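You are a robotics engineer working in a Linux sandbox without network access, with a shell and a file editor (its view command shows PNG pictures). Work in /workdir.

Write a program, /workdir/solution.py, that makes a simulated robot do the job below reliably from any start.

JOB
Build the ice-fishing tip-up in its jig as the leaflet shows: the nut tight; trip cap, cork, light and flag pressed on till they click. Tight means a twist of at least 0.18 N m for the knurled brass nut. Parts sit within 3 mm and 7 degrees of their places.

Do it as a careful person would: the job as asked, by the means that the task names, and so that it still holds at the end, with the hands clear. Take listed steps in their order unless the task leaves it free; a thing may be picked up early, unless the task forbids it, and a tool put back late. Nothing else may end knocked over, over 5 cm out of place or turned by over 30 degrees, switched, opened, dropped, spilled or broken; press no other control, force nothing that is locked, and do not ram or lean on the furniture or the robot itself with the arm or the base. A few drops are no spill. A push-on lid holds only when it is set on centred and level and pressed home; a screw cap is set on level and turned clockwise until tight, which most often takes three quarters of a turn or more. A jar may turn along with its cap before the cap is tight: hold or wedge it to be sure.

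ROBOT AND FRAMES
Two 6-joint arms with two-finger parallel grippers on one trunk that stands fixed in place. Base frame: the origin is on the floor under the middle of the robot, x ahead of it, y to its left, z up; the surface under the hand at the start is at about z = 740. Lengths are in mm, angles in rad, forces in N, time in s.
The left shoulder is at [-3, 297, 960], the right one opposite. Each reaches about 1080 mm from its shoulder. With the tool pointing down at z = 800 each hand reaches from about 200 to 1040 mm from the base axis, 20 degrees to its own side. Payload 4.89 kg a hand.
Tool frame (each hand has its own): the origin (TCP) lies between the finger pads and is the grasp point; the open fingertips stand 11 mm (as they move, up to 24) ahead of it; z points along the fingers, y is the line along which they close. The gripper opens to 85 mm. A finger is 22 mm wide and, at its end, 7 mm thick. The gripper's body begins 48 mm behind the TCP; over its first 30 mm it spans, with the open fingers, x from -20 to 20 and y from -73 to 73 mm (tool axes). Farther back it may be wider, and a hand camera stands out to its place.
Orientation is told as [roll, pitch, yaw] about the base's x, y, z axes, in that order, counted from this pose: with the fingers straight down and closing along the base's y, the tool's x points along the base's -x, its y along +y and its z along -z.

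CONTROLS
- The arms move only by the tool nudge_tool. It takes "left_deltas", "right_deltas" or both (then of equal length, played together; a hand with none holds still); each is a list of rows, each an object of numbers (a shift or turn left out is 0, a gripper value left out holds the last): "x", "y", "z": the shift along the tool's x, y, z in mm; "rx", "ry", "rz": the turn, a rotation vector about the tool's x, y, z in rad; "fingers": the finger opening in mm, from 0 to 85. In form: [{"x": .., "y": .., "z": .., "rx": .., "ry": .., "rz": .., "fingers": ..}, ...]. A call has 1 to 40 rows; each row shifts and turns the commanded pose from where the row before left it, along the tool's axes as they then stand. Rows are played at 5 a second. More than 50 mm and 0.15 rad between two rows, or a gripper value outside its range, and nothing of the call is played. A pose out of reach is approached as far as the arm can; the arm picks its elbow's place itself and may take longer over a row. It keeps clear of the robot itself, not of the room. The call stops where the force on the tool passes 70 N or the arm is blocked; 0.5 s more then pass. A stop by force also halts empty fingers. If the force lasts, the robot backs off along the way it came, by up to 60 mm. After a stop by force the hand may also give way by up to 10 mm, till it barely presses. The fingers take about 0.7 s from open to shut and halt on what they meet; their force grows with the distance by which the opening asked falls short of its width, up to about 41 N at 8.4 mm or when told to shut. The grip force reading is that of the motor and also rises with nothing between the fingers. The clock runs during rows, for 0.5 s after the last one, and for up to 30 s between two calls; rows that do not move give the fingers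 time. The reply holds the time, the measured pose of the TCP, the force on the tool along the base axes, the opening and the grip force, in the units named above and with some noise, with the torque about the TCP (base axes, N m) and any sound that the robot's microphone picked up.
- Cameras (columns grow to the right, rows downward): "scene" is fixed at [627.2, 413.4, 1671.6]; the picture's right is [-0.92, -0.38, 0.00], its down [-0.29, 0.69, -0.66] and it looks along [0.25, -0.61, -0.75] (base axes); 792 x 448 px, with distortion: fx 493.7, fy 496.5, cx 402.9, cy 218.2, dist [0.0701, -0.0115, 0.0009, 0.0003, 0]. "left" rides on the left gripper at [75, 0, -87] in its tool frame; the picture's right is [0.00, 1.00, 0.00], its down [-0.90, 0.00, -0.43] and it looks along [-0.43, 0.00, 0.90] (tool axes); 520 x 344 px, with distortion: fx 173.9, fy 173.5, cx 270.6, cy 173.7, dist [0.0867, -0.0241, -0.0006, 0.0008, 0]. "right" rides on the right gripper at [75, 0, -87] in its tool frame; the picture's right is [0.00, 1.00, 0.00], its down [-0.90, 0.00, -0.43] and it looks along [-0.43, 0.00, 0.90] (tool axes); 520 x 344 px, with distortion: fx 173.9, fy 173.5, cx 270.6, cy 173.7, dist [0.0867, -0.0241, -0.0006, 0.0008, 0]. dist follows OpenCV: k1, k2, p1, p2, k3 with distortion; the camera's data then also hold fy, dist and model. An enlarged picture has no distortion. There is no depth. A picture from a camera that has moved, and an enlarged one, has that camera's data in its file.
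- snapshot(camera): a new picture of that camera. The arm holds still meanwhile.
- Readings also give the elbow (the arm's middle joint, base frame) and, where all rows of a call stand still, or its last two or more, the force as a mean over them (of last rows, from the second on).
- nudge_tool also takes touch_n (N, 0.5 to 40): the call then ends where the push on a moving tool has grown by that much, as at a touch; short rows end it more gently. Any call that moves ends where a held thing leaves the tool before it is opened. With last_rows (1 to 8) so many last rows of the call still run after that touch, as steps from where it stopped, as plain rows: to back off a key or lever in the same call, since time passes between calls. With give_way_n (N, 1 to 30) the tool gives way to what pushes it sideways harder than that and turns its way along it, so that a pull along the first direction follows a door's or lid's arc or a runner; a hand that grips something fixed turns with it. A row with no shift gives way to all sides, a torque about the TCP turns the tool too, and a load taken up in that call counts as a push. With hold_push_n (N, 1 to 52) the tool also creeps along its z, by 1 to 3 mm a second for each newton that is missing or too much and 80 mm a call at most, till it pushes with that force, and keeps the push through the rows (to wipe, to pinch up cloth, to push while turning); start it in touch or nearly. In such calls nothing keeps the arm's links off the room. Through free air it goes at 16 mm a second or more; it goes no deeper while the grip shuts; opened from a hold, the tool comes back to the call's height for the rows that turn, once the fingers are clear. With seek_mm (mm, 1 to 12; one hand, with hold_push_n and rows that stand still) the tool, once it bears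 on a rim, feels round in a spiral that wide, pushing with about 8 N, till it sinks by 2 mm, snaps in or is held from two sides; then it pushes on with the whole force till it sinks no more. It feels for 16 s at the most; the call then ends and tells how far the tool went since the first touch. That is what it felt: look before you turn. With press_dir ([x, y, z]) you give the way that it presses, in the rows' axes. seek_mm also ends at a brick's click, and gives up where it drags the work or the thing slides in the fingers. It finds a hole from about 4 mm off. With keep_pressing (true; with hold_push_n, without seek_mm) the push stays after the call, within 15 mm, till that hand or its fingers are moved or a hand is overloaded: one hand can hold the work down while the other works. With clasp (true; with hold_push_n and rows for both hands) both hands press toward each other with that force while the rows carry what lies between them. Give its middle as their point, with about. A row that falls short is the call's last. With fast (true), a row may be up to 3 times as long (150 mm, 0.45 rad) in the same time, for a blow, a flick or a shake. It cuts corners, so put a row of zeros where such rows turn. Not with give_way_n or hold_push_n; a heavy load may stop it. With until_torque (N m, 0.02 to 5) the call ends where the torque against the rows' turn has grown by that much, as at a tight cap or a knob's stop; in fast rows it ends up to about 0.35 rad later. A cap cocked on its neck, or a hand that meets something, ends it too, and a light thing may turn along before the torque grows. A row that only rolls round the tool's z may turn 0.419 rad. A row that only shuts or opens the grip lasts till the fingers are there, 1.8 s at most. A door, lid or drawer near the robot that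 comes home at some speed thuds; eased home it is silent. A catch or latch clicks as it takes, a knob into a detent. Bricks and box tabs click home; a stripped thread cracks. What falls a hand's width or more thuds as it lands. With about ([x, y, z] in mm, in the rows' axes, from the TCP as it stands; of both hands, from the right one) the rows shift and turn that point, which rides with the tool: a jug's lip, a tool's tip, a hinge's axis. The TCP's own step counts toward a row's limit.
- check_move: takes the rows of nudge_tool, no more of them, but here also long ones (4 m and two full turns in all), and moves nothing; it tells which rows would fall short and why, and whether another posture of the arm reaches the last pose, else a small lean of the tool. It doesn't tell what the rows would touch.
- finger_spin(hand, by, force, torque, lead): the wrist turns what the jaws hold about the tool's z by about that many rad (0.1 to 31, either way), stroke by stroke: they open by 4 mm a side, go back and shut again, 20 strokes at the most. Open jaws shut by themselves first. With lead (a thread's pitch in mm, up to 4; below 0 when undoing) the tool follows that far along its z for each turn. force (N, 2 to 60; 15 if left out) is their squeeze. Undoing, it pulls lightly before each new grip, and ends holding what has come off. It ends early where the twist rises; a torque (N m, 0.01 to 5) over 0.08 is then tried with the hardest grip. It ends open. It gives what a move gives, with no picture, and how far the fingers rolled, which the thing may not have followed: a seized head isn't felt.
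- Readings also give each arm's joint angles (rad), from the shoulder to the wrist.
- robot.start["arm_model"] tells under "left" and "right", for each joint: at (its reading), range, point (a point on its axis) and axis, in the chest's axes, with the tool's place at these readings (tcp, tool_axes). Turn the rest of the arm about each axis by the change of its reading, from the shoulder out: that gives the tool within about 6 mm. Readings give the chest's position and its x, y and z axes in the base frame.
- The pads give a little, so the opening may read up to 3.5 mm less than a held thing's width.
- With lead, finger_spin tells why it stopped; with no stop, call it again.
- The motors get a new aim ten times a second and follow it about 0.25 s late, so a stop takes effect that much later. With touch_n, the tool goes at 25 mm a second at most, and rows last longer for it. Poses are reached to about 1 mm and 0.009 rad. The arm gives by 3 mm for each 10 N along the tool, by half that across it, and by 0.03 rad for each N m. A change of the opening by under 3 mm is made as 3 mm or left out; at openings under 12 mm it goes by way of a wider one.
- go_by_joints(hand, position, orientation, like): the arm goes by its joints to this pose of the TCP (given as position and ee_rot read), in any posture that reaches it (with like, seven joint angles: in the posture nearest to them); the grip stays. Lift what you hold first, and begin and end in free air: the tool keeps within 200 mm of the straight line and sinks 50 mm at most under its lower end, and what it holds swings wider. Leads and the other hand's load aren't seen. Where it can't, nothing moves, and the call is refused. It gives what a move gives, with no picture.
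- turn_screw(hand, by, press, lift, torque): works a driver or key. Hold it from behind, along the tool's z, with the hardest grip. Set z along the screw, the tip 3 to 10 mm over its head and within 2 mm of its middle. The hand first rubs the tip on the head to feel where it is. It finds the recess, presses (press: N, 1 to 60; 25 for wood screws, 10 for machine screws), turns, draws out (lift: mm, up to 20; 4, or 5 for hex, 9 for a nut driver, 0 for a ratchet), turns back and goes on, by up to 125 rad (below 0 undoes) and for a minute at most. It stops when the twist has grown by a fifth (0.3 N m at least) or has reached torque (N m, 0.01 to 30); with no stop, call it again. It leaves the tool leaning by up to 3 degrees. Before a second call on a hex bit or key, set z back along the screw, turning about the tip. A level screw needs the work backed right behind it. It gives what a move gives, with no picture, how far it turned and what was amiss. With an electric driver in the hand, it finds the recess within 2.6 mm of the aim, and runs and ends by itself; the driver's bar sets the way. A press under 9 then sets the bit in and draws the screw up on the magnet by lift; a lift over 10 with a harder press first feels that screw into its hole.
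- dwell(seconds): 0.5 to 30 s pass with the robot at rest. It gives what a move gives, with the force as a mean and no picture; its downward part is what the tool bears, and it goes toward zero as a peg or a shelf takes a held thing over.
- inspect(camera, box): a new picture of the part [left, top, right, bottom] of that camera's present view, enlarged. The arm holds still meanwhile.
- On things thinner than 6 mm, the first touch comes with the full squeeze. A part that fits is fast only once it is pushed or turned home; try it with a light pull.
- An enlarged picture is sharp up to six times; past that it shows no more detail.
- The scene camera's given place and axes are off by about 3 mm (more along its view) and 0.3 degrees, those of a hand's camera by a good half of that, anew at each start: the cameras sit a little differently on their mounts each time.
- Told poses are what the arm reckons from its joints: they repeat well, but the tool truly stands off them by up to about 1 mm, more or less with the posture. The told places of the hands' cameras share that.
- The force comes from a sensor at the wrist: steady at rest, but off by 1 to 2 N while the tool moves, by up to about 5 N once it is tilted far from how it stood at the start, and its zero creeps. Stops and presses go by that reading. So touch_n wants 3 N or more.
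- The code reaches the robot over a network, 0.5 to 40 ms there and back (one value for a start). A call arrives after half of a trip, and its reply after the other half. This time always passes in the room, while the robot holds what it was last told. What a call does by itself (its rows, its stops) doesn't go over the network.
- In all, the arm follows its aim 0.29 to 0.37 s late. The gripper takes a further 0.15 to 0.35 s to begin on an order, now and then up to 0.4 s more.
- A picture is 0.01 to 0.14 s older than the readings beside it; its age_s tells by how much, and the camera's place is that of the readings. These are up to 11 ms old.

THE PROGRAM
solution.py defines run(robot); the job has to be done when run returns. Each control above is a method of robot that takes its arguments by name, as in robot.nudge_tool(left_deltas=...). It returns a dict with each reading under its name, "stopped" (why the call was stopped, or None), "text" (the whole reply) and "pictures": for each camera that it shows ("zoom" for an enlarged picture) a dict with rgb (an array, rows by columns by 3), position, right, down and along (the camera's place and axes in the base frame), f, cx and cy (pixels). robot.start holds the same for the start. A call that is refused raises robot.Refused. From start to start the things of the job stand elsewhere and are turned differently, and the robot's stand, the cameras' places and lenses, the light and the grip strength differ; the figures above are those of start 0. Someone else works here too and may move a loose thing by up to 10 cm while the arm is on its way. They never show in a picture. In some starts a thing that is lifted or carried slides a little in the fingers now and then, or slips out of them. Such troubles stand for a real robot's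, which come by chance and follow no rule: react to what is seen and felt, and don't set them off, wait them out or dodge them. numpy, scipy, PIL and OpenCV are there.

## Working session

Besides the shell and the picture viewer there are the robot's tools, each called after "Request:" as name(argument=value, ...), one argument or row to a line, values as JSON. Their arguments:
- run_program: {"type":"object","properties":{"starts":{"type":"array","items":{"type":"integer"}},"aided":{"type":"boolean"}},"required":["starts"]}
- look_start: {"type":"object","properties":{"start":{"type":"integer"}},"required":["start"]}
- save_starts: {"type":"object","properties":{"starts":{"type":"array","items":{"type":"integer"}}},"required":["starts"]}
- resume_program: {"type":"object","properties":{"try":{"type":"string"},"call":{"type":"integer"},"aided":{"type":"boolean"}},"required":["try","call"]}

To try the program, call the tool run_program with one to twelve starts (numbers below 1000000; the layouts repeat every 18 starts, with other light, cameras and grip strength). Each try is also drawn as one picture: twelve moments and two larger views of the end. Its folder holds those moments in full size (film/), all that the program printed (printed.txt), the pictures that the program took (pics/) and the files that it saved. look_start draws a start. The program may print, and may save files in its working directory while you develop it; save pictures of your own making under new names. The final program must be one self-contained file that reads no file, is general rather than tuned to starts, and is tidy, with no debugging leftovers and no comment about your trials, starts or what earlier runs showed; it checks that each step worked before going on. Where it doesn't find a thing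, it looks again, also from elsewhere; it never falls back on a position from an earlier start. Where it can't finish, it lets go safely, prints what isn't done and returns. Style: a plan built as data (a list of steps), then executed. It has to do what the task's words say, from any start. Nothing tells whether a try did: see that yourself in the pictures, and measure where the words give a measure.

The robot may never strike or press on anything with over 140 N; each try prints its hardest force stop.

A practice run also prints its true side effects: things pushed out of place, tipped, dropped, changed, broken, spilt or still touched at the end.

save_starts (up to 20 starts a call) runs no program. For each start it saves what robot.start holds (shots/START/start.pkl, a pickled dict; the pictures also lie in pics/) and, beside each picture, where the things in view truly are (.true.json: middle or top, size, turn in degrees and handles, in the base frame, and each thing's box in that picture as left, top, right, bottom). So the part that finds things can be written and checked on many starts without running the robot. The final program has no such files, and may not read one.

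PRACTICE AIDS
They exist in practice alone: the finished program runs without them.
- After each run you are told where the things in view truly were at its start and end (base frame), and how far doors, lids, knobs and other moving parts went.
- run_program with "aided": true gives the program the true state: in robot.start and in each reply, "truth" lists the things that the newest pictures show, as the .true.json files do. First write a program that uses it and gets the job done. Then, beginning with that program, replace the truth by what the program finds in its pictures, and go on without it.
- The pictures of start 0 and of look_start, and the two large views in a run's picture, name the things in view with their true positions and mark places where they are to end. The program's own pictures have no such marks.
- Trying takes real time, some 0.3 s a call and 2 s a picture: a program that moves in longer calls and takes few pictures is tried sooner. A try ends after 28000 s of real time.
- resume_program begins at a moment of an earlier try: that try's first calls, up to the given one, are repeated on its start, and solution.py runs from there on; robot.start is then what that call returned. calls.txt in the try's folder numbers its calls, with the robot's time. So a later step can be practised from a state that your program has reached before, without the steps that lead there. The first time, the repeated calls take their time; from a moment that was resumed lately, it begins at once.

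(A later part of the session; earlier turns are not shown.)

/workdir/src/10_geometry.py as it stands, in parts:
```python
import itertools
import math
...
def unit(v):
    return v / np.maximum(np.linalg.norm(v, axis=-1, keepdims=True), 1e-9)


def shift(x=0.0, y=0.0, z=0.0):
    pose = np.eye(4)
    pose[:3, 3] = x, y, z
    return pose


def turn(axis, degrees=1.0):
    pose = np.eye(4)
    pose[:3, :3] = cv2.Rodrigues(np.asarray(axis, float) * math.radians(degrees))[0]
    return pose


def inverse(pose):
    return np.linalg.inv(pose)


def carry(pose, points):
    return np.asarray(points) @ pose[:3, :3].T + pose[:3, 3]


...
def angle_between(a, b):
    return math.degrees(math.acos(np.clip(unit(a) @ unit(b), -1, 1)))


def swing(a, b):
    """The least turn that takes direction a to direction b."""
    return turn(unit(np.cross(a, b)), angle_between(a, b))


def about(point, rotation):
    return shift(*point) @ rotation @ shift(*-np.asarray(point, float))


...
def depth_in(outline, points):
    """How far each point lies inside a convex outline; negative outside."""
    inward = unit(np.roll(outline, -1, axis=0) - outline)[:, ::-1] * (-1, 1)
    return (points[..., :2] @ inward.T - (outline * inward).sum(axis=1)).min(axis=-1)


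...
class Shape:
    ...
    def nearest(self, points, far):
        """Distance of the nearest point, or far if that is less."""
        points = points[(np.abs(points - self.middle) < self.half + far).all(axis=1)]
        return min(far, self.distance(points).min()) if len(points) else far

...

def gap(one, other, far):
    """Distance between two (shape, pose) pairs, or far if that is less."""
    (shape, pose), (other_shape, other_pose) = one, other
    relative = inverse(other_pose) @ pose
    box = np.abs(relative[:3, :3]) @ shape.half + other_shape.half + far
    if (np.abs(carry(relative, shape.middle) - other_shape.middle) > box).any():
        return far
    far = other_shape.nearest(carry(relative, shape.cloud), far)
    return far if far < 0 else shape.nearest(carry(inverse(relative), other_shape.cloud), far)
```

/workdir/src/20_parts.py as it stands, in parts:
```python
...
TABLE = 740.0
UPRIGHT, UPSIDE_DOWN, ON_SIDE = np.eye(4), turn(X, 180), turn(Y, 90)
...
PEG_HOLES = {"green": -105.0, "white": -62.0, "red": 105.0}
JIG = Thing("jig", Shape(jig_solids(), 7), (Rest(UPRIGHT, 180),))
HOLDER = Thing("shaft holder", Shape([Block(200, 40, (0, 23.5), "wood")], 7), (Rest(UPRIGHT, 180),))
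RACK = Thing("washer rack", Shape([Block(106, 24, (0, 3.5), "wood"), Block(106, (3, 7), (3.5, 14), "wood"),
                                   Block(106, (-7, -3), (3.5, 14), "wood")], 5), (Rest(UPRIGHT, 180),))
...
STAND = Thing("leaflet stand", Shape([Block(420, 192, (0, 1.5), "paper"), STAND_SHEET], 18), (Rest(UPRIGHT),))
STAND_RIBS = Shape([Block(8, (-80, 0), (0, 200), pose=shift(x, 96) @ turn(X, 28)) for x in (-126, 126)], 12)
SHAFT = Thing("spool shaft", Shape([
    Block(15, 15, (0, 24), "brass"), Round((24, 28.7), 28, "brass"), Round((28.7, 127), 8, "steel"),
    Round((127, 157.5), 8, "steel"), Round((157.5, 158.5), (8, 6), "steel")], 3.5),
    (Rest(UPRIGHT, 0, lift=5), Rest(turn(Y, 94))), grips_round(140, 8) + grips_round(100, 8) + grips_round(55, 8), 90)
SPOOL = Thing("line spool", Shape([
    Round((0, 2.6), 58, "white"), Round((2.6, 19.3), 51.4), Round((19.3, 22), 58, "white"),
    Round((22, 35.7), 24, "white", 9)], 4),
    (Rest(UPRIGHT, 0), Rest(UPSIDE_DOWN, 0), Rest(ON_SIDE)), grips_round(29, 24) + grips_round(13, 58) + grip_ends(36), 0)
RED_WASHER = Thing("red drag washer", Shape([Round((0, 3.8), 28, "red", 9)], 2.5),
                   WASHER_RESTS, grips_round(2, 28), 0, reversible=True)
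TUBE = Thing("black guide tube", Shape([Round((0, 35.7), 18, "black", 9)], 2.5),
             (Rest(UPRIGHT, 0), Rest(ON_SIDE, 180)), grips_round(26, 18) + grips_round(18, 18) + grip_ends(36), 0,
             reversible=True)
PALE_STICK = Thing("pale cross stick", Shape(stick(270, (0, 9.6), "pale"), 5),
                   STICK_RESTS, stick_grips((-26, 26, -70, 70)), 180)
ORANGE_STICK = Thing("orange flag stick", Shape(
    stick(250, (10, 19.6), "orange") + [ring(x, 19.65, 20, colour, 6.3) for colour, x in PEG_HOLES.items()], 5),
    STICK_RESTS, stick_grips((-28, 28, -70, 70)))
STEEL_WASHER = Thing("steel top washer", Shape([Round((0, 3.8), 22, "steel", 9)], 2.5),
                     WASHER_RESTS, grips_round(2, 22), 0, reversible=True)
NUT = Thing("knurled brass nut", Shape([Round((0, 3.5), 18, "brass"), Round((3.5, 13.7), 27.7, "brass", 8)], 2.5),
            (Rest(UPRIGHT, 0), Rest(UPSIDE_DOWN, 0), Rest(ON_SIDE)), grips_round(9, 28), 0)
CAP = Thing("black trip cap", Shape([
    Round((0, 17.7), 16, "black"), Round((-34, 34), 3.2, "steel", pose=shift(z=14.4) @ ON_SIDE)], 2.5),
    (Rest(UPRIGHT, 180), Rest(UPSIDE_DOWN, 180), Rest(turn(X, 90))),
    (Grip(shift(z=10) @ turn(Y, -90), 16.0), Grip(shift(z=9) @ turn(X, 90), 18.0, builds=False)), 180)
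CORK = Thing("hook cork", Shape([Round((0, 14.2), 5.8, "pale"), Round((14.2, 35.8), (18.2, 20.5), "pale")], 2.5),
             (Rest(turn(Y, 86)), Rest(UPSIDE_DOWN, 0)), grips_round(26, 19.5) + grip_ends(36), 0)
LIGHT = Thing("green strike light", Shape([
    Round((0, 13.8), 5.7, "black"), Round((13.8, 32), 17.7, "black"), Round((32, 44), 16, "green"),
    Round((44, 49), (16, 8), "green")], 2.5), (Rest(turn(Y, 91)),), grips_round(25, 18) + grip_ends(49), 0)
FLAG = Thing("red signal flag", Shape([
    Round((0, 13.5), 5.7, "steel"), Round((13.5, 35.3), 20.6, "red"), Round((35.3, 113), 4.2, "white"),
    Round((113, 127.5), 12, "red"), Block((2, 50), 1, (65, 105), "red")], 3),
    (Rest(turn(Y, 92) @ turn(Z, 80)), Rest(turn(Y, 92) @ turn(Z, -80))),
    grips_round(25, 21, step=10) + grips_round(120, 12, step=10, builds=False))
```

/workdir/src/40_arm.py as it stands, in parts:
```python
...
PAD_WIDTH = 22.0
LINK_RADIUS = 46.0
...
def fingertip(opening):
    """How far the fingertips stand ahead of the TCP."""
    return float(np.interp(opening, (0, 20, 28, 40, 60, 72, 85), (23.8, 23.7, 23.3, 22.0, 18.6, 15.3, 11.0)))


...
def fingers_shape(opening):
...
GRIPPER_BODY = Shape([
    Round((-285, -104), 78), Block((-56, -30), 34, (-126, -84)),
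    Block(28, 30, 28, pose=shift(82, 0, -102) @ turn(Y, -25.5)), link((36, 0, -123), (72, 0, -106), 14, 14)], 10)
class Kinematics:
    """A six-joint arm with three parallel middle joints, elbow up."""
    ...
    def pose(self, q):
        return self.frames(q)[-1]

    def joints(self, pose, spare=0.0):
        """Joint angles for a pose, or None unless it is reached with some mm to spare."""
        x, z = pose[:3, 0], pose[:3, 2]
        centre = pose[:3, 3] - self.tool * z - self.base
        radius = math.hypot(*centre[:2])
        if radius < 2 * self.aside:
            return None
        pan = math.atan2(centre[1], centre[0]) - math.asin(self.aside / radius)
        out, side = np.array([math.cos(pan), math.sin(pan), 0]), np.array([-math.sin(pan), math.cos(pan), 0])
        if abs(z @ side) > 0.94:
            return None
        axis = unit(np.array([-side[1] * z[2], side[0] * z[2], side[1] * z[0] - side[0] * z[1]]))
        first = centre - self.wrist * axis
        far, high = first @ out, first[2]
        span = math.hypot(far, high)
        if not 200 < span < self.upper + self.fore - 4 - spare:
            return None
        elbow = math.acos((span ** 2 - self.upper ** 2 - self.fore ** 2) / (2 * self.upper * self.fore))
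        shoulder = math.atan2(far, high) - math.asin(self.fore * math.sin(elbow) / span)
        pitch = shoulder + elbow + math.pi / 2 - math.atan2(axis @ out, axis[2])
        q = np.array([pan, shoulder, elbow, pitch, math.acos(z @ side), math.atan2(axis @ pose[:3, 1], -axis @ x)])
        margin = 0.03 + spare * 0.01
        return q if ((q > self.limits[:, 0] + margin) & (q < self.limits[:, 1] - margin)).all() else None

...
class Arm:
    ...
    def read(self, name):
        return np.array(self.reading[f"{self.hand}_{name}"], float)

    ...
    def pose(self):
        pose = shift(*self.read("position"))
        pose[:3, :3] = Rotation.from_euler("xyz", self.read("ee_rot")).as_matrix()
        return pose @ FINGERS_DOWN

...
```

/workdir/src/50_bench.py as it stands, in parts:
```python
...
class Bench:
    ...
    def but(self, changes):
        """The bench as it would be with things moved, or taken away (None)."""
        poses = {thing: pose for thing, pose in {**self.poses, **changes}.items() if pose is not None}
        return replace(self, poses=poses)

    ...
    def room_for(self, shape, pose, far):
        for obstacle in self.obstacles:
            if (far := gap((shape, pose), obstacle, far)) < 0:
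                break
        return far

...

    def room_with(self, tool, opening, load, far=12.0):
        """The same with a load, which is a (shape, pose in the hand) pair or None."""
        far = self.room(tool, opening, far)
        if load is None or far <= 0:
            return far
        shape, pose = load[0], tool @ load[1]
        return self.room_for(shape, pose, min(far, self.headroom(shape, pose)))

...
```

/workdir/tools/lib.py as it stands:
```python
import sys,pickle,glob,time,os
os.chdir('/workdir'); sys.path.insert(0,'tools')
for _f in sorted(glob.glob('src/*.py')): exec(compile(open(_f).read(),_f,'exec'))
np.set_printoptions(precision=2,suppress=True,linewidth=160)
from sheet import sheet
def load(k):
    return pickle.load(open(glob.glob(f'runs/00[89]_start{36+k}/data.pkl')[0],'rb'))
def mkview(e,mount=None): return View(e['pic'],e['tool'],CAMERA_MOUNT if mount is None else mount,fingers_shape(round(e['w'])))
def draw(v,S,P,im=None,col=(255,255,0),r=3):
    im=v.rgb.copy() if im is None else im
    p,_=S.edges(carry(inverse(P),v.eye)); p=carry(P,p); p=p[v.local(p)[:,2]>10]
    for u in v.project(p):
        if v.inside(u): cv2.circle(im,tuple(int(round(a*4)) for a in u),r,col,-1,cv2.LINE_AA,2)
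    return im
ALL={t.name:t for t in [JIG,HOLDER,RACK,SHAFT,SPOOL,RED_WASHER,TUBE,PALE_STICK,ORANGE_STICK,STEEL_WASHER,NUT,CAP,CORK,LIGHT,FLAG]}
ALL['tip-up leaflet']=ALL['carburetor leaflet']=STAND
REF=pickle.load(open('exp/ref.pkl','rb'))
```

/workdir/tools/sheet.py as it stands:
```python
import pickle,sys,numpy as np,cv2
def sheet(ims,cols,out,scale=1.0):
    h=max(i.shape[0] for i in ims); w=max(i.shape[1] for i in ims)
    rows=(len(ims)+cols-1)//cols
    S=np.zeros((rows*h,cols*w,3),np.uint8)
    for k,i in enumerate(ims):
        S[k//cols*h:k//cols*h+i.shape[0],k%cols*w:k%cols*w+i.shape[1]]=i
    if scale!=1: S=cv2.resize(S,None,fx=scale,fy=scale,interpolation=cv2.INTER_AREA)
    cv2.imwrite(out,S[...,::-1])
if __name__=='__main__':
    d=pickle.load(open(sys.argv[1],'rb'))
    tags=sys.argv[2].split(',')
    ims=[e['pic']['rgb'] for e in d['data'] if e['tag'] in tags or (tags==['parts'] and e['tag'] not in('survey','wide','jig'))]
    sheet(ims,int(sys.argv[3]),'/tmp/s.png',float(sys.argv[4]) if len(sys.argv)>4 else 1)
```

View /workdir/pics/leaf_full.png

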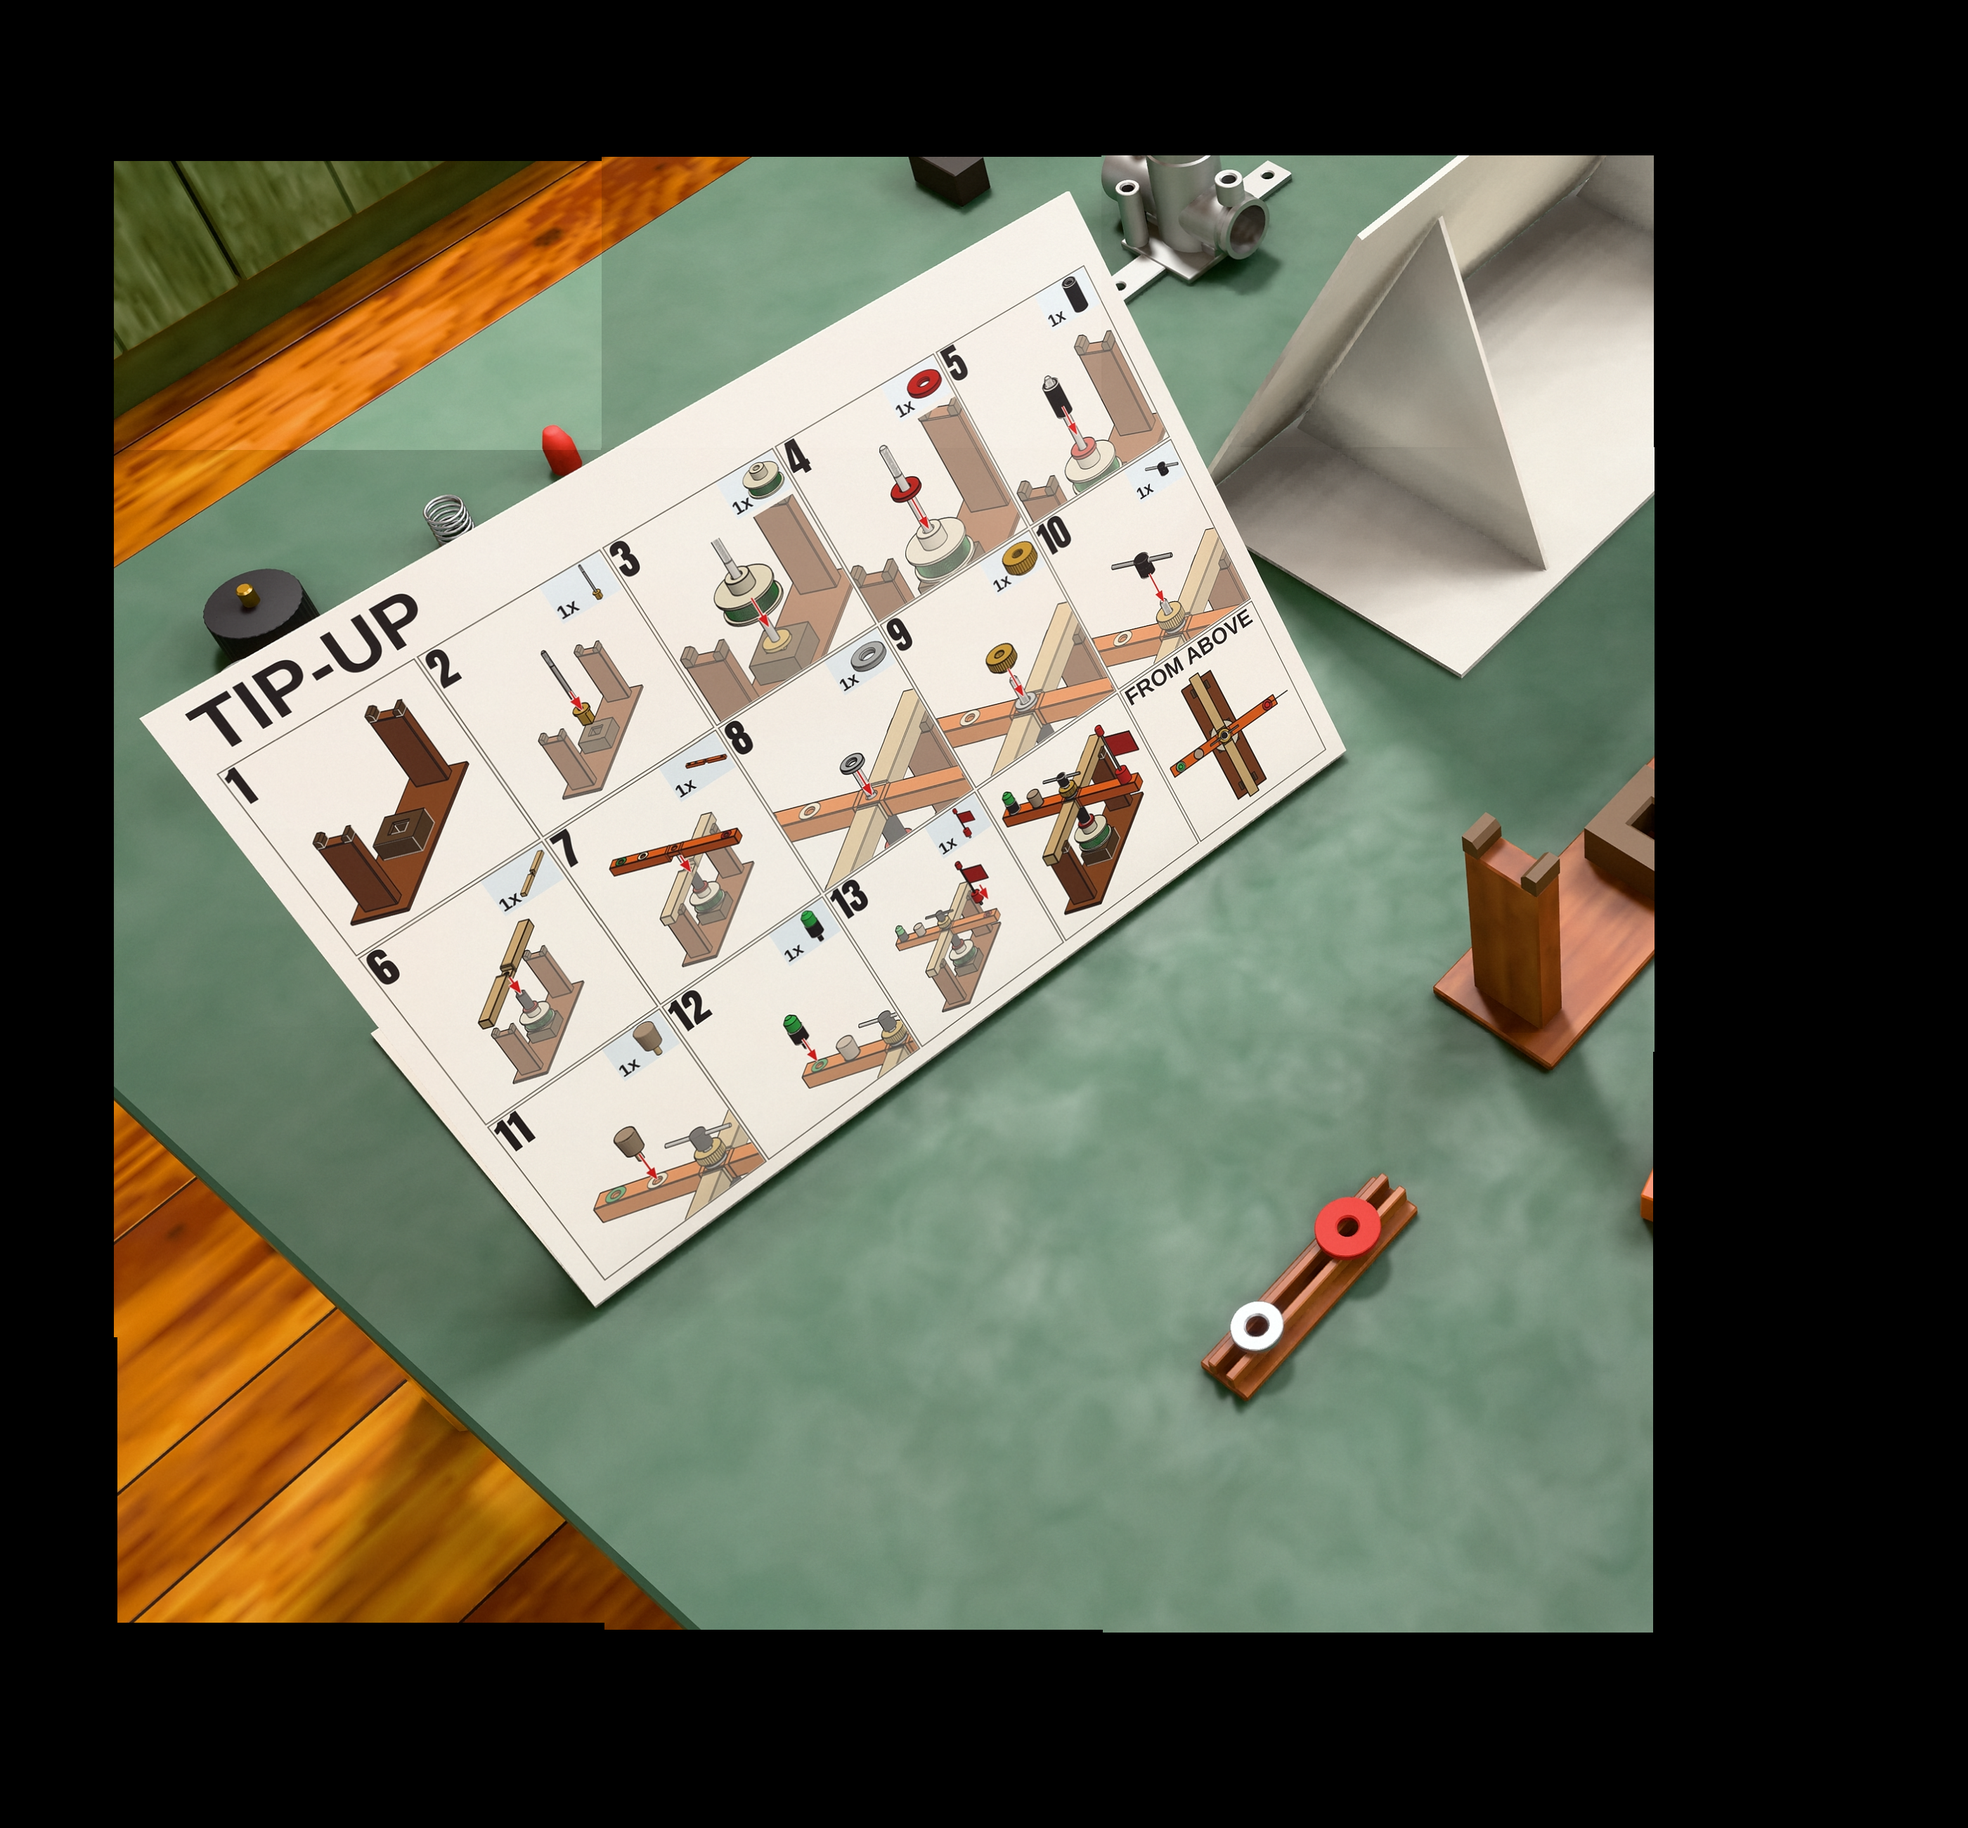

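```bash
cd /workdir; cat > src/25_plan.py <<'E'
# ---------------------------------------------------------------------------
# The leaflet, step by step.
# ---------------------------------------------------------------------------

@dataclass(frozen=True, eq=False)
class Step:
    """The part goes to seat, a pose in the frame of base. It first engages entry mm above that."""
    part: Thing
    base: Thing
    seat: np.ndarray
    entry: float
    finish: str

    def goals(self, bench):
        """All poses of the part that count as seated."""
        part, seat = self.part, bench.poses[self.base] @ self.seat
        sides = [UPRIGHT] + [about(part.shape.middle, UPSIDE_DOWN)] * part.reversible
        return [seat @ turn(Z, yaw) @ side for side in sides for yaw in np.arange(0, 360, part.period or 15)]


PLAN = [
    Step(SHAFT, JIG, shift(z=5), 24, "lay"),
    Step(SPOOL, SHAFT, shift(z=29), 130, "lay"),
    Step(RED_WASHER, SHAFT, shift(z=65), 94, "lay"),
    Step(TUBE, SHAFT, shift(z=69), 90, "lay"),
    Step(PALE_STICK, SHAFT, shift(z=105) @ turn(Z, 90), 54, "lay"),
    Step(ORANGE_STICK, SHAFT, shift(z=105) @ turn(Z, 180), 44, "lay"),
    Step(STEEL_WASHER, SHAFT, shift(z=125), 34, "lay"),
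    Step(NUT, SHAFT, shift(z=129), 30, "screw"),
    Step(CAP, SHAFT, shift(z=147), 12, "press"),
    Step(CORK, ORANGE_STICK, shift(PEG_HOLES["white"], 0, 6), 14, "press"),
    Step(LIGHT, ORANGE_STICK, shift(PEG_HOLES["green"], 0, 6), 14, "press"),
    Step(FLAG, ORANGE_STICK, shift(PEG_HOLES["red"], 0, 6), 14, "press"),
]
E
cat > src/60_grasp.py <<'E'
# ---------------------------------------------------------------------------
# Grasps: one hold has to suit both the place where a part lies and the place where it goes.
# ---------------------------------------------------------------------------

HOVER = 60.0
ENTRY_GAP = 12.0
BITES = (16.0, 10.0, 7.5, 5.5, 4.0)
SLIDES = (0.0, 4.0, 7.0, 12.0, 20.0, 30.0, 42.0)
EASY, HARD = 7.0, 16.0


@dataclass(frozen=True)
class Transfer:
    """A way to move a part. It is let go slide mm above its goal; come and leave point away from the two ends."""
    cost: float
    grip: Grip
    held: np.ndarray
    opening: float = None
    come: np.ndarray = None
    goal: np.ndarray = None
    slide: float = None
    leave: np.ndarray = None


def strain(kinematics, tool):
    """Cost of a tool pose for its slant and for the arm's stretch; infinite out of reach."""
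    joints = kinematics.joints(tool, spare=6)
    slant = angle_between(tool[:3, 2], -Z)
    if joints is None or slant > 64:
        return math.inf
    return (slant / 50) ** 3 + 2 * max(0, 0.7 - joints[2]) + 0.1 * abs(joints[5]) + 4 * max(0, abs(joints[5]) - 2.8)


def cramp(room):
    """Cost of having little room."""
    return math.inf if room < 0.8 else 0.08 * max(0, 7 - room) ** 2


def holds(part, pose, upright_tool):
    """The grips, tool poses and own costs with which a part can be taken."""
    for grip in part.grips:
        frame = pose @ grip.frame
        askew = abs(90 - angle_between(frame[:3, 1], Z))
        if askew > 32:
            continue
        plumb = math.degrees(math.atan2(-frame[2, 0], -frame[2, 2]))
        level = frame[2, 3] - TABLE - 1.6 - (grip.width / 2 + 14) * math.sin(math.radians(askew))
        bites = {min(bite, level / math.cos(math.radians(askew))) for bite in BITES}
        for tilt, bite in itertools.product([0] if upright_tool else np.arange(-60, 61, 7.5), bites):
            sine, cosine = math.sin(math.radians(tilt)), math.cos(math.radians(tilt))
            aside = 7 * sine
            inset = (bite - (PAD_WIDTH / 2 - abs(aside)) * abs(sine)) / cosine
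            if inset > 2.5:
                tool = frame @ turn(Y, plumb + tilt) @ shift(aside, 0, inset - fingertip(grip.width))
                for roll in (0, 180):
                    yield grip, tool @ turn(Z, roll), askew / 12 + 8 / min(bite, 12) + 3 / min(inset, 6) - 1.15


class Planner:
    """Best-first search for a transfer; the costly checks of room are made last."""

    def __init__(self, bench, part, goals, step=None):
        self.bench, self.part, self.pose = bench.but({part: None}), part, bench.poses[part]
        self.goals, self.step, self.known = goals, step, {}

    def way_out(self, tool, opening, pose, loaded):
        """Cost and direction of the best straight way between a tool pose at the part and free air."""
        fingers = fingers_shape(round(opening))
        ways = [(math.inf, None)]
        for extra, direction in ((0, Z), (0.3, -tool[:3, 2])):
            room = 8.0
            for distance in (HOVER, 10, 22, 38):
                there = shift(*direction * distance)
                room = min(room, self.bench.room(there @ tool, opening, room))
                if room > 0:
                    room = min(room, 2 * gap((fingers, there @ tool), (self.part.shape, pose), room))
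                if room > 0 and loaded and distance > 30:
                    room = self.bench.room_for(self.part.shape, there @ pose, room)
                if room <= 0:
                    break
            ways.append((extra + cramp(room), direction))
            if ways[-1][0] < 0.3:
                break
        return min(ways, key=lambda way: way[0])

    def taking(self, transfer):
        """The transfer with its way in and the cost of that."""
        tool, width = self.pose @ inverse(transfer.held), transfer.grip.width
        shut = fingers_shape(round(width + 5))
        if min(gap((shape, tool), (self.part.shape, self.pose), far) / far for shape, far in ((shut, 1), (GRIPPER_BODY, 6))) < 1:
            return
        for extra, spare in ((0, 16), (0.8, 9)):
            cost = cramp(self.bench.room(tool, width + spare, 7))
            if cost < math.inf and (room := self.bench.room(tool, width, 7)) > 0:
                way, come = self.way_out(tool, width + spare, self.pose, loaded=True)
                yield replace(transfer, cost=transfer.cost + extra + max(cost, way, cramp(room)), opening=width + spare, come=come)

    def aiming(self, transfer):
        """The transfer with each of the goals."""
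        for goal in self.goals:
            tool = goal @ inverse(transfer.held)
            cost = strain(self.bench.kinematics, tool)
            if cost < math.inf and self.bench.kinematics.joints(shift(z=self.entry + ENTRY_GAP) @ tool, spare=4) is not None:
                yield replace(transfer, cost=transfer.cost + cost, goal=goal)

    @property
    def entry(self):
        return self.step.entry if self.step else 20.0

    def leaving(self, transfer):
        """The transfer with its letting go and the cost of that."""
        tool = transfer.goal @ inverse(transfer.held)
        key = transfer.grip.width, (np.round(tool[:3] * (20, 20, 20, 1)) + 0.0).tobytes()
        if key not in self.known:
            self.known[key] = min(self.releases(tool, transfer), key=lambda way: way[0])
        cost, slide, leave = self.known[key]
        yield replace(transfer, cost=transfer.cost + cost, slide=slide, leave=leave)

    def releases(self, tool, transfer):
        yield math.inf, None, None
        slides = [s for s in SLIDES if s < self.entry - 15] if self.step and self.step.finish == "lay" else []
        opening = transfer.grip.width + 10
        for slide in slides or [0.0]:
            there = shift(z=slide) @ tool
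            room = self.bench.room(there, opening, 7)
            for height in np.linspace(slide, self.entry + ENTRY_GAP, 5):
                if room > 0:
                    room = self.bench.room(shift(z=height) @ tool, transfer.grip.width, room)
            if room > 0:
                way, leave = self.way_out(there, opening, transfer.goal, loaded=False)
                yield 0.09 * slide + max(way, cramp(room)), slide, leave
                if room > 4:
                    return

    def search(self, limit=HARD):
        """The cheapest transfer, or None."""
        upright_tool = bool(self.step) and self.step.finish == "screw"
        ups = np.unique(np.round([goal[2, :3] for goal in self.goals], 2), axis=0)
        heap, order = [], itertools.count()
        for grip, tool, cost in holds(self.part, self.pose, upright_tool):
            held = inverse(tool) @ self.pose
            slant = math.degrees(math.acos(min(1, (-ups @ held[2, :3]).max())))
            if (grip.builds or not self.step) and slant < (5 if upright_tool else 64):
                cost += strain(self.bench.kinematics, tool)
                heap.append((cost + (slant / 50) ** 3, next(order), 0, Transfer(cost, grip, held)))
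        heapq.heapify(heap)
        stages = self.taking, self.aiming, self.leaving
        while heap and heap[0][0] < limit:
            bound, _, stage, transfer = heapq.heappop(heap)
            if stage == len(stages):
                return transfer
            for better in stages[stage](transfer):
                ahead = bound - transfer.cost if stage == 0 else 0
                heapq.heappush(heap, (better.cost + ahead, next(order), stage + 1, better))
        return None
E
sed -i 's/^import itertools/import heapq\nimport itertools/' src/10_geometry.py
sed -i 's/grips_round(25, 21, step=10) + grips_round(120, 12, step=10, builds=False)/grips_round(25, 21, step=5) + grips_round(120, 12, step=10, builds=False)/' src/20_parts.py
cat > tools/tplan.py <<'E'
exec(open('/workdir/tools/lib.py').read())
S0=pickle.load(open(sorted(glob.glob('shots/*/start.pkl'))[0],'rb'))
def bench_of(k):
    S=pickle.load(open(f'shots/{k}/start.pkl','rb'))
    K=Kinematics(S['arm_model']['right'],np.array(S['chest position']))
    R=REF[k]['poses']
    B=Bench(K,{ALL[n]:P for n,P in R.items() if ALL[n] is not STAND},[P for n,P in R.items() if ALL[n] is STAND])
    J=B.poses[JIG]
    if J[:3,0]@(J[:3,3]-K.base)<0: B.poses[JIG]=J@turn(Z,180)
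    for t,P in list(B.poses.items()):
        if t in (JIG,HOLDER,RACK,SHAFT,RED_WASHER,STEEL_WASHER): continue
        low=carry(P,t.shape.hull)[:,2].min()
        if low<742.5: B.poses[t]=shift(z=740-low)@P
    return B
def show(B,t,tr):
    if tr is None: return 'NONE'
    a=B.poses[t]@inverse(tr.held); b=tr.goal@inverse(tr.held)
    return '%.1f t%.0f/%.0f s%.0f w%.0f'%(tr.cost,angle_between(a[:3,2],-Z),angle_between(b[:3,2],-Z),tr.slide,tr.grip.width)
if __name__=='__main__':
  for k in map(int,sys.argv[1:]):
    B=bench_of(k); out=[]; t0=time.time()
    for st in PLAN:
        t1=time.time(); goals=st.goals(B)
        tr=Planner(B,st.part,goals,st).search()
        out.append('%s %s (%.0fs)'%(st.part.name.split()[-1][:4],show(B,st.part,tr),time.time()-t1))
        B=B.but({st.part:goals[0]})
    print(k,'%.0fs'%(time.time()-t0),' | '.join(out),flush=True)
E
ls shots; export OMP_NUM_THREADS=1; timeout 500 python tools/tplan.py 0
```

```text
0
1
10
1000
1001
11
12
13
14
15
16
17
18
19
2
25
3
4
5
6
7
8
9
0 88s shaf 0.0 t0/0 s0 w8 (0s) | spoo 1.4 t30/30 s4 w58 (13s) | wash 2.8 t30/30 s12 w28 (27s) | tube 0.8 t30/30 s0 w18 (38s) | stic 0.6 t0/0 s0 w22 (0s) | stic 0.6 t0/0 s0 w22 (0s) | wash 3.2 t23/22 s12 w22 (6s) | nut NONE (0s) | cap 1.4 t23/22 s0 w16 (0s) | cork NONE (0s) | ligh NONE (0s) | flag NONE (2s)
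```

```bash
cd /workdir; cat > /tmp/d.py <<'E'
import sys; sys.argv=sys.argv[:1]
exec(open('/workdir/tools/tplan.py').read())
B=bench_of(0)
for st in PLAN:
    goals=st.goals(B)
    if st.part in (NUT,CORK,FLAG):
        p=Planner(B,st.part,goals,st)
        H=list(holds(st.part,p.pose,st.part is NUT)); print(st.part.name,len(H))
        n=[0,0,0,0]
        for g,tool,c in H[::max(1,len(H)//60)]:
            tr=Transfer(c+strain(B.kinematics,tool),g,inverse(tool)@p.pose); n[0]+=1
            for a in list(p.taking(tr))[:1]:
                n[1]+=a.cost<99
                for b in list(p.aiming(a))[:3]:
                    n[2]+=b.cost<99
                    n[3]+=sum(x.cost<99 for x in p.leaving(b))
        print(n, [round(h[2],1) for h in H[:5]], strain(B.kinematics,H[0][1]))
    if st.part is TUBE:
        import cProfile,pstats
        pr=cProfile.Profile(); pr.enable(); Planner(B,st.part,goals,st).search(); pr.disable(); pstats.Stats(pr).sort_stats('cumtime').print_stats(16)
    B=B.but({st.part:goals[0]})
print(B.kinematics.limits, len(fingers_shape(30).cloud), len(JIG.shape.cloud), len(GRIPPER_BODY.cloud))
E
OMP_NUM_THREADS=1 python /tmp/d.py 2>&1 | grep -v '^$' | cut -c1-150
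```

```text
         67524110 function calls (67459081 primitive calls) in 55.565 seconds
   Ordered by: cumulative time
   List reduced from 208 to 16 due to restriction <16>
   ncalls  tottime  percall  cumtime  percall filename:lineno(function)
        1    0.069    0.069   55.617   55.617 src/60_grasp.py:135(search)
    25397    0.640    0.000   47.049    0.002 src/50_bench.py:42(room)
   959180    5.848    0.000   31.378    0.000 src/10_geometry.py:266(gap)
116048/51072    0.038    0.000   29.601    0.001 {built-in method builtins.min}
    25354    0.089    0.000   29.479    0.001 src/60_grasp.py:110(leaving)
     2732    0.048    0.000   29.151    0.011 src/60_grasp.py:119(releases)
    53413    0.346    0.000   28.954    0.001 src/50_bench.py:36(room_for)
     3166    0.133    0.000   26.921    0.009 src/60_grasp.py:66(way_out)
     2864    0.022    0.000   22.466    0.008 src/60_grasp.py:86(taking)
   529668    3.801    0.000   14.935    0.000 src/10_geometry.py:215(nearest)
  1527918    0.852    0.000   13.282    0.000 src/10_geometry.py:35(inverse)
    76656    0.383    0.000   10.604    0.000 src/10_geometry.py:212(distance)
    25397    0.249    0.000    6.822    0.000 src/40_arm.py:98(links)
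   394451    1.996    0.000    6.738    0.000 src/10_geometry.py:113(distance)
  2043863    6.475    0.000    6.683    0.000 src/10_geometry.py:39(carry)
knurled brass nut 72
[72, np.int64(0), np.int64(0), np.int64(0)] [1.6, 1.6, 0.9, 0.9, np.float64(0.4)] inf
hook cork 130
[65, np.int64(13), 0, 0] [0.4, 0.4, np.float64(0.4), np.float64(0.4), 0.5] inf
red signal flag 1054
[62, np.int64(38), np.int64(6), np.int64(0)] [np.float64(4.0), np.float64(4.0), 4.2, 4.2, np.float64(3.7)] inf
[[-2.97  2.97]
 [-1.66  1.95]
 [ 0.03  2.86]
 [-1.15  4.76]
 [-2.97  2.97]
 [-3.05  3.05]] 1331 2025 886
```

```bash
cd /workdir; python - <<'E'
import re
s=open('src/50_bench.py').read()
a=s.index("@dataclass\nclass Bench"); b=s.index("    def room_with")
s=s[:a]+'''@dataclass(frozen=True)
class Bench:
    """What is known to stand about. Until all is found, floor keeps the arm high."""
    kinematics: Kinematics
    poses: dict = field(default_factory=dict)
    stands: tuple = ()
    mat: np.ndarray = None
    floor: float = TABLE

    def but(self, changes):
        """The bench as it would be with things moved, or taken away (None)."""
        poses = {thing: pose for thing, pose in {**self.poses, **changes}.items() if pose is not None}
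        return replace(self, poses=poses)

    @cached_property
    def covers(self):
        return [(thing.shape, pose) for thing, pose in self.poses.items()] + [(STAND.shape, p) for p in self.stands]

    @cached_property
    def obstacles(self):
        return self.covers + [(STAND_RIBS, pose) for pose in self.stands]

    @cached_property
    def boxes(self):
        """For all obstacles: the maps from the base frame to their bounding boxes, and the boxes' half sizes."""
        maps = np.array([inverse(pose @ shift(*shape.middle)) for shape, pose in self.obstacles]).reshape(-1, 4, 4)
        return maps, np.array([shape.half for shape, _ in self.obstacles]).reshape(-1, 3)

    def headroom(self, shape, pose):
        """Height of a shape over the table; beside the mat other things may lie."""
        corners = carry(pose, shape.hull)
        low = corners[:, 2].min() - self.floor
        if self.mat is not None and low < 60:
            low = (corners[:, 2] - 30 * (depth_in(self.mat, corners) < -30)).min() - self.floor
        return low

    def room_for(self, shape, pose, far):
        maps, halves = self.boxes
        relative = maps @ pose @ shift(*shape.middle)
        apart = (np.abs(relative[:, :3, 3]) - np.abs(relative[:, :3, :3]) @ shape.half - halves).max(axis=1)
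        for i in np.argsort(apart):
            if far < max(apart[i], 0):
                break
            far = gap((shape, pose), self.obstacles[i], far)
        return far

    def room_round(self, points, far):
        maps, halves = self.boxes
        local = maps[:, :3, :3] @ points.T + maps[:, :3, 3:]
        for i in np.flatnonzero((np.abs(local) < halves[:, :, None] + far).all(axis=1).any(axis=1)):
            shape = self.obstacles[i][0]
            far = shape.nearest(local[i].T + shape.middle, far)
        return far

    def room(self, tool, opening, far=12.0):
        """The least gap round the arm at a pose; its bulkier parts count as nearer than they are."""
        fingers = fingers_shape(round(opening))
        if self.headroom(fingers, tool) < 0.8 or (far := self.room_for(fingers, tool, far)) <= 0:
            return -1.0
        far = min(self.headroom(GRIPPER_BODY, tool), self.room_for(GRIPPER_BODY, tool, far + 5)) - 5
        if far <= 0 or (joints := self.kinematics.joints(tool)) is None:
            return -1.0
        links = self.kinematics.links(joints)
        return min(self.room_round(links, far + LINK_RADIUS + 12) - 12, links[:, 2].min() - self.floor - 15,
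                   GRIPPER_BODY.nearest(carry(inverse(tool), links[:14]), far + LINK_RADIUS + 10) - 10) - LINK_RADIUS

'''+s[b:]
open('src/50_bench.py','w').write(s)

s=open('src/10_geometry.py').read()
a=s.index("def gap(")
s=s[:a]+'''def gap(one, other, far):
    """Distance between two (shape, pose) pairs, or far if that is less."""
    (shape, pose), (other_shape, other_pose) = one, other
    relative = inverse(other_pose) @ pose
    far = other_shape.nearest(carry(relative, shape.cloud), far)
    return far if far < 0 else shape.nearest(carry(inverse(relative), other_shape.cloud), far)
'''
s=s.replace('''def carry(pose, points):''','''def cross(a, b):
    return np.array([a[1] * b[2] - a[2] * b[1], a[2] * b[0] - a[0] * b[2], a[0] * b[1] - a[1] * b[0]])


def carry(pose, points):''')
s=s.replace("turn(unit(np.cross(a, b))","turn(unit(cross(a, b))")
open('src/10_geometry.py','w').write(s)
s=open('src/40_arm.py').read()
s=s.replace("np.cross(","cross(")
s=s.replace("axis = unit(np.array([-side[1] * z[2], side[0] * z[2], side[1] * z[0] - side[0] * z[1]]))","axis = unit(cross(z, side))")
open('src/40_arm.py','w').write(s)
s=open('src/25_plan.py').read()
s=s.replace("part.period or 15","part.period or 30")
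open('src/25_plan.py','w').write(s)

s=open('src/60_grasp.py').read()
a=s.index("    def taking(")
s=s[:a]+'''    def taking(self, transfer):
        """The transfer with its way in, and the cost of that added."""
        tool, width = self.pose @ inverse(transfer.held), transfer.grip.width
        best = replace(transfer, cost=math.inf)
        for extra, spare in ((0, 16), (0.8, 9)):
            cost = cramp(min(self.bench.room(tool, opening, 7) for opening in (width + spare, width)))
            if transfer.cost + extra + cost < best.cost:
                way, come = self.way_out(tool, width + spare, self.pose, loaded=True)
                if (cost := transfer.cost + extra + max(cost, way)) < best.cost:
                    best = replace(transfer, cost=cost, opening=width + spare, come=come)
        return best

    def putting(self, transfer):
        """The transfer with its best goal, and the cost of that added. Holds that differ by a symmetry share it."""
        held = transfer.held
        key = transfer.grip.width, (np.round(held[:3, 0 if self.part.period else 2:] * 20) + 0.0).tobytes()
        if key not in self.known:
            self.known[key] = self.best_release(transfer)
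        cost, tool, slide, leave = self.known[key]
        return replace(transfer, cost=transfer.cost + cost, goal=tool @ held, slide=slide, leave=leave)

    def best_release(self, transfer):
        best = math.inf, UPRIGHT, None, None
        held, width = (self.part.shape, transfer.held), transfer.grip.width
        if gap((fingers_shape(round(width + 5)), UPRIGHT), held, 1) < 1 or gap((GRIPPER_BODY, UPRIGHT), held, 6) < 6:
            return best
        kinematics, tools = self.bench.kinematics, [goal @ inverse(transfer.held) for goal in self.goals]
        strains = [strain(kinematics, shift(z=self.entry + ENTRY_GAP) @ tool) for tool in tools]
        for i in np.argsort(strains):
            if strains[i] >= best[0] - SLACK:
                break
            for cost, slide, leave in self.releases(tools[i], transfer, best[0] - strains[i]):
                if strains[i] + cost < best[0]:
                    best = strains[i] + cost, tools[i], slide, leave
        return best

    def releases(self, tool, transfer, limit):
        """Cost, slide and way out for letting go at or above a tool pose."""
        width = transfer.grip.width
        slides = [s for s in SLIDES if s < self.entry - 15] if self.step and self.step.finish == "lay" else []
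        for slide in slides or [0.0]:
            if 0.09 * slide >= limit:
                return
            room = self.bench.room(shift(z=slide) @ tool, width + LETTING_GO, 7)
            for height in np.linspace(slide, self.entry + ENTRY_GAP, 4):
                if 0.09 * slide + cramp(room) < limit:
                    room = self.bench.room(shift(z=height) @ tool, width, room)
            if 0.09 * slide + cramp(room) < limit:
                way, leave = self.way_out(shift(z=slide) @ tool, width + LETTING_GO, tool @ transfer.held, loaded=False)
                cost = 0.09 * slide + max(way, cramp(room))
                limit = min(limit, cost)
                yield cost, slide, leave

    def search(self, limit=HARD):
        """A transfer that is about the cheapest, or None."""
        upright_tool = bool(self.step) and self.step.finish == "screw"
        ups = np.array([goal[2, :3] for goal in self.goals])
        heap = []
        for grip, tool, cost in holds(self.part, self.pose, upright_tool):
            held = inverse(tool) @ self.pose
            slant = math.degrees(math.acos(min(1, (-ups @ held[2, :3]).max())))
            if (grip.builds or not self.step) and slant < (5 if upright_tool else 64):
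                cost += strain(self.bench.kinematics, tool)
                heap.append((cost + (slant / 50) ** 3, len(heap), Transfer(cost, grip, held)))
        heapq.heapify(heap)
        while heap and heap[0][0] < limit:
            _, number, transfer = heapq.heappop(heap)
            if transfer.come is not None:
                return transfer
            if transfer.goal is None:
                transfer = self.putting(transfer)
                heapq.heappush(heap, (transfer.cost - SLACK / 2, number, transfer))
            else:
                transfer = self.taking(transfer)
                heapq.heappush(heap, (transfer.cost - SLACK, number, transfer))
        return None
'''
s=s.replace("self.goals, self.step, self.known = goals, step, {}","self.goals, self.step, self.known = goals, step, {}\n        self.entry = step.entry if step else 20.0")
s=s.replace("EASY, HARD = 7.0, 16.0","LETTING_GO = 10.0\nSLACK, EASY, HARD = 0.4, 7.0, 16.0")
open('src/60_grasp.py','w').write(s)

s=open('tools/tplan.py').read()
s=s.replace("[P for n,P in R.items() if ALL[n] is STAND])","tuple(P for n,P in R.items() if ALL[n] is STAND))").replace("    return B\ndef show","    return B.but({})\ndef show")
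open('tools/tplan.py','w').write(s)
E
cat > /tmp/d.py <<'E'
import sys; sys.argv=sys.argv[:1]
exec(open('/workdir/tools/tplan.py').read())
B=bench_of(0)
for st in PLAN:
    goals=st.goals(B)
    if st.part in (CORK,):
        p=Planner(B,st.part,goals,st); print(p.pose)
        for g,tool,c in holds(st.part,p.pose,st.part is NUT):
            if c>1.5: continue
            tr=Transfer(c+strain(B.kinematics,tool),g,inverse(tool)@p.pose)
            print(tool[:3,2],round(c,1),round(tr.cost,1),round(p.taking(tr).cost,1),round(p.putting(tr).cost,1), p.bench.headroom(fingers_shape(20),tool).round(1))
    B=B.but({st.part:goals[0]})
E
export OMP_NUM_THREADS=1; python /tmp/d.py | head -40; timeout 500 python tools/tplan.py 0
```

```text
[[  -0.05   -0.     -1.    773.95]
 [   0.01   -1.      0.   -338.31]
 [  -1.     -0.01    0.05  748.22]
 [   0.      0.      0.      1.  ]]
[-0.87  0.01 -0.5 ] 0.4 inf inf inf 2.0
[-0.87  0.01 -0.5 ] 0.4 inf inf inf 2.0
[-0.87  0.01 -0.5 ] 0.4 inf inf inf 1.6
[-0.87  0.01 -0.5 ] 0.4 inf inf inf 1.6
[-0.79  0.01 -0.61] 0.5 inf inf inf 2.0
[-0.79  0.01 -0.61] 0.5 inf inf inf 2.0
[-0.79  0.01 -0.61] 0.4 inf inf inf 1.6
[-0.79  0.01 -0.61] 0.4 inf inf inf 1.6
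[-0.71  0.01 -0.71] 0.6 inf inf inf 2.0
[-0.71  0.01 -0.71] 0.6 1.8 inf inf 2.0
[-0.71  0.01 -0.71] 0.5 inf inf inf 1.6
[-0.71  0.01 -0.71] 0.5 1.6 inf inf 1.6
[-0.61  0.01 -0.79] 0.6 inf inf inf 2.0
[-0.61  0.01 -0.79] 0.6 1.1 inf inf 2.0
[-0.61  0.01 -0.79] 0.5 inf inf inf 1.6
[-0.61  0.01 -0.79] 0.5 0.9 inf inf 1.6
[-0.5   0.01 -0.87] 0.6 inf inf inf 2.0
[-0.5   0.01 -0.87] 0.6 0.9 inf inf 2.0
[-0.5   0.01 -0.87] 0.5 inf inf inf 1.6
[-0.5   0.01 -0.87] 0.5 0.7 inf inf 1.6
[-0.38  0.01 -0.92] 0.6 inf inf inf 2.0
[-0.38  0.01 -0.92] 0.6 0.7 0.7 inf 2.0
[-0.38  0.01 -0.92] 0.5 inf inf inf 1.6
[-0.38  0.01 -0.92] 0.5 0.6 0.6 inf 1.6
[-0.26  0.01 -0.97] 0.5 inf inf inf 2.0
[-0.26  0.01 -0.97] 0.5 0.5 0.5 inf 2.0
[-0.26  0.01 -0.97] 1.3 inf inf inf 4.0
[-0.26  0.01 -0.97] 1.3 1.3 1.3 inf 4.0
[-0.26  0.01 -0.97] 0.4 inf inf inf 1.6
[-0.26  0.01 -0.97] 0.4 0.4 0.4 inf 1.6
[-0.13  0.01 -0.99] 0.4 inf inf inf 2.0
[-0.13  0.01 -0.99] 0.4 0.5 0.5 inf 2.0
[-0.13  0.01 -0.99] 1.0 inf inf inf 4.0
[-0.13  0.01 -0.99] 1.0 1.1 1.1 inf 4.0
[-0.13  0.01 -0.99] 0.4 inf inf inf 1.6
[-0.13  0.01 -0.99] 0.4 0.4 0.4 inf 1.6
0 11s shaf 0.1 t0/0 s0 w8 (0s) | spoo 1.4 t30/30 s4 w58 (3s) | wash 2.9 t30/30 s12 w28 (3s) | tube 0.8 t30/30 s0 w18 (2s) | stic 0.6 t0/0 s0 w22 (0s) | stic 0.6 t0/0 s0 w22 (0s) | wash 3.2 t23/22 s12 w22 (2s) | nut NONE (0s) | cap 1.4 t23/22 s0 w16 (0s) | cork NONE (0s) | ligh NONE (0s) | flag NONE (0s)
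```

```bash
cd /workdir; cat > /tmp/d.py <<'E'
import sys; sys.argv=sys.argv[:1]
exec(open('/workdir/tools/tplan.py').read())
B=bench_of(0)
for st in PLAN:
    goals=st.goals(B)
    if st.part in (CORK,):
        p=Planner(B,st.part,goals,st)
        for g,tool,c in holds(st.part,p.pose,st.part is NUT):
            if c>.65 or abs(tool[0,2]-.71)>.02: continue
            held=inverse(tool)@p.pose
            print(c,gap((fingers_shape(24),UPRIGHT),(CORK.shape,held),5))
            for G in goals[::2]:
                T=G@inverse(held); print('  ',T[:3,3],T[:3,2],strain(B.kinematics,shift(z=26)@T),p.bench.room(T,29.5,7),p.bench.room_for(fingers_shape(30),T,7))
    B=B.but({st.part:goals[0]})
E
export OMP_NUM_THREADS=1; python /tmp/d.py | head -16
```

```text
0.603032556146202 1.7642585621979432
   [ 968.69 -235.29  892.99] [-0.67  0.   -0.74] inf -1.0 3.999999999999991
   [ 960.47 -221.03  892.99] [-0.33 -0.58 -0.74] inf -1.0 -1.177209170174688
   [ 944.   -221.03  892.99] [ 0.33 -0.58 -0.74] 0.7895088177388038 -1.0 -0.535894626638624
   [ 935.77 -235.28  892.98] [ 0.67 -0.   -0.74] 0.5926448691215936 3.999999999999993 3.999999999999991
   [ 943.99 -249.54  892.98] [ 0.33  0.58 -0.74] 0.6937056544701309 -1.0 -1.718740794636961
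   [ 960.46 -249.55  892.98] [-0.33  0.58 -0.74] inf -1.0 -1.177209170174688
0.603032556146202 1.7689492984741921
   [ 968.69 -235.29  892.99] [-0.67  0.   -0.74] inf -1.0 3.999999999999991
   [ 960.47 -221.03  892.99] [-0.33 -0.58 -0.74] inf -1.0 -1.1772091701748053
   [ 944.   -221.03  892.99] [ 0.33 -0.58 -0.74] 0.8627868176952065 -1.0 -1.7187407946368793
   [ 935.77 -235.28  892.98] [ 0.67 -0.   -0.74] inf -1.0 3.9999999999999893
   [ 943.99 -249.54  892.98] [ 0.33  0.58 -0.74] 0.7956791671886444 -1.0 -0.5358946266387583
   [ 960.46 -249.55  892.98] [-0.33  0.58 -0.74] inf -1.0 -1.1772091701748018
0.4767734614336301 1.7689492984742485
   [ 968.32 -235.29  892.57] [-0.67  0.   -0.74] inf -1.0 3.9999999999999627
```

```bash
cd /workdir; cat > /tmp/d.py <<'E'
import sys; sys.argv=sys.argv[:1]
exec(open('/workdir/tools/tplan.py').read())
B=bench_of(0)
for st in PLAN:
    goals=st.goals(B)
    if st.part in (CORK,):
        p=Planner(B,st.part,goals,st)
        for g,tool,c in holds(st.part,p.pose,st.part is NUT):
            if c>.65 or abs(tool[0,2]-.71)>.02: continue
            held=inverse(tool)@p.pose
            tr=Transfer(c+strain(B.kinematics,tool),g,held)
            print(tool[:3,2],round(c,1),round(tr.cost,1),round(p.taking(tr).cost,1),round(p.putting(tr).cost,1))
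            T=goals[6]@inverse(held)
            print([p.bench.room(shift(z=h)@T,19.5,4) for h in (0,9,18,26)], p.way_out(T,29.5,goals[6],False))
    B=B.but({st.part:goals[0]})
E
export OMP_NUM_THREADS=1; python /tmp/d.py | head -16
```

```text
[ 0.71  0.   -0.71] 0.6 inf inf inf
[-1.0, 4.0, 4.0, 4.0] (0.0, array([0., 0., 1.]))
[ 0.71  0.   -0.71] 0.6 1.3 1.3 inf
[-1.0, -1.0, -1.0, -1.0] (inf, None)
[ 0.71  0.   -0.71] 0.5 inf inf inf
[-1.0, 4.0, 4.0, 4.0] (0.0, array([0., 0., 1.]))
[ 0.71  0.   -0.71] 0.5 1.2 1.2 inf
[-1.0, -1.0, -1.0, -1.0] (inf, None)
```

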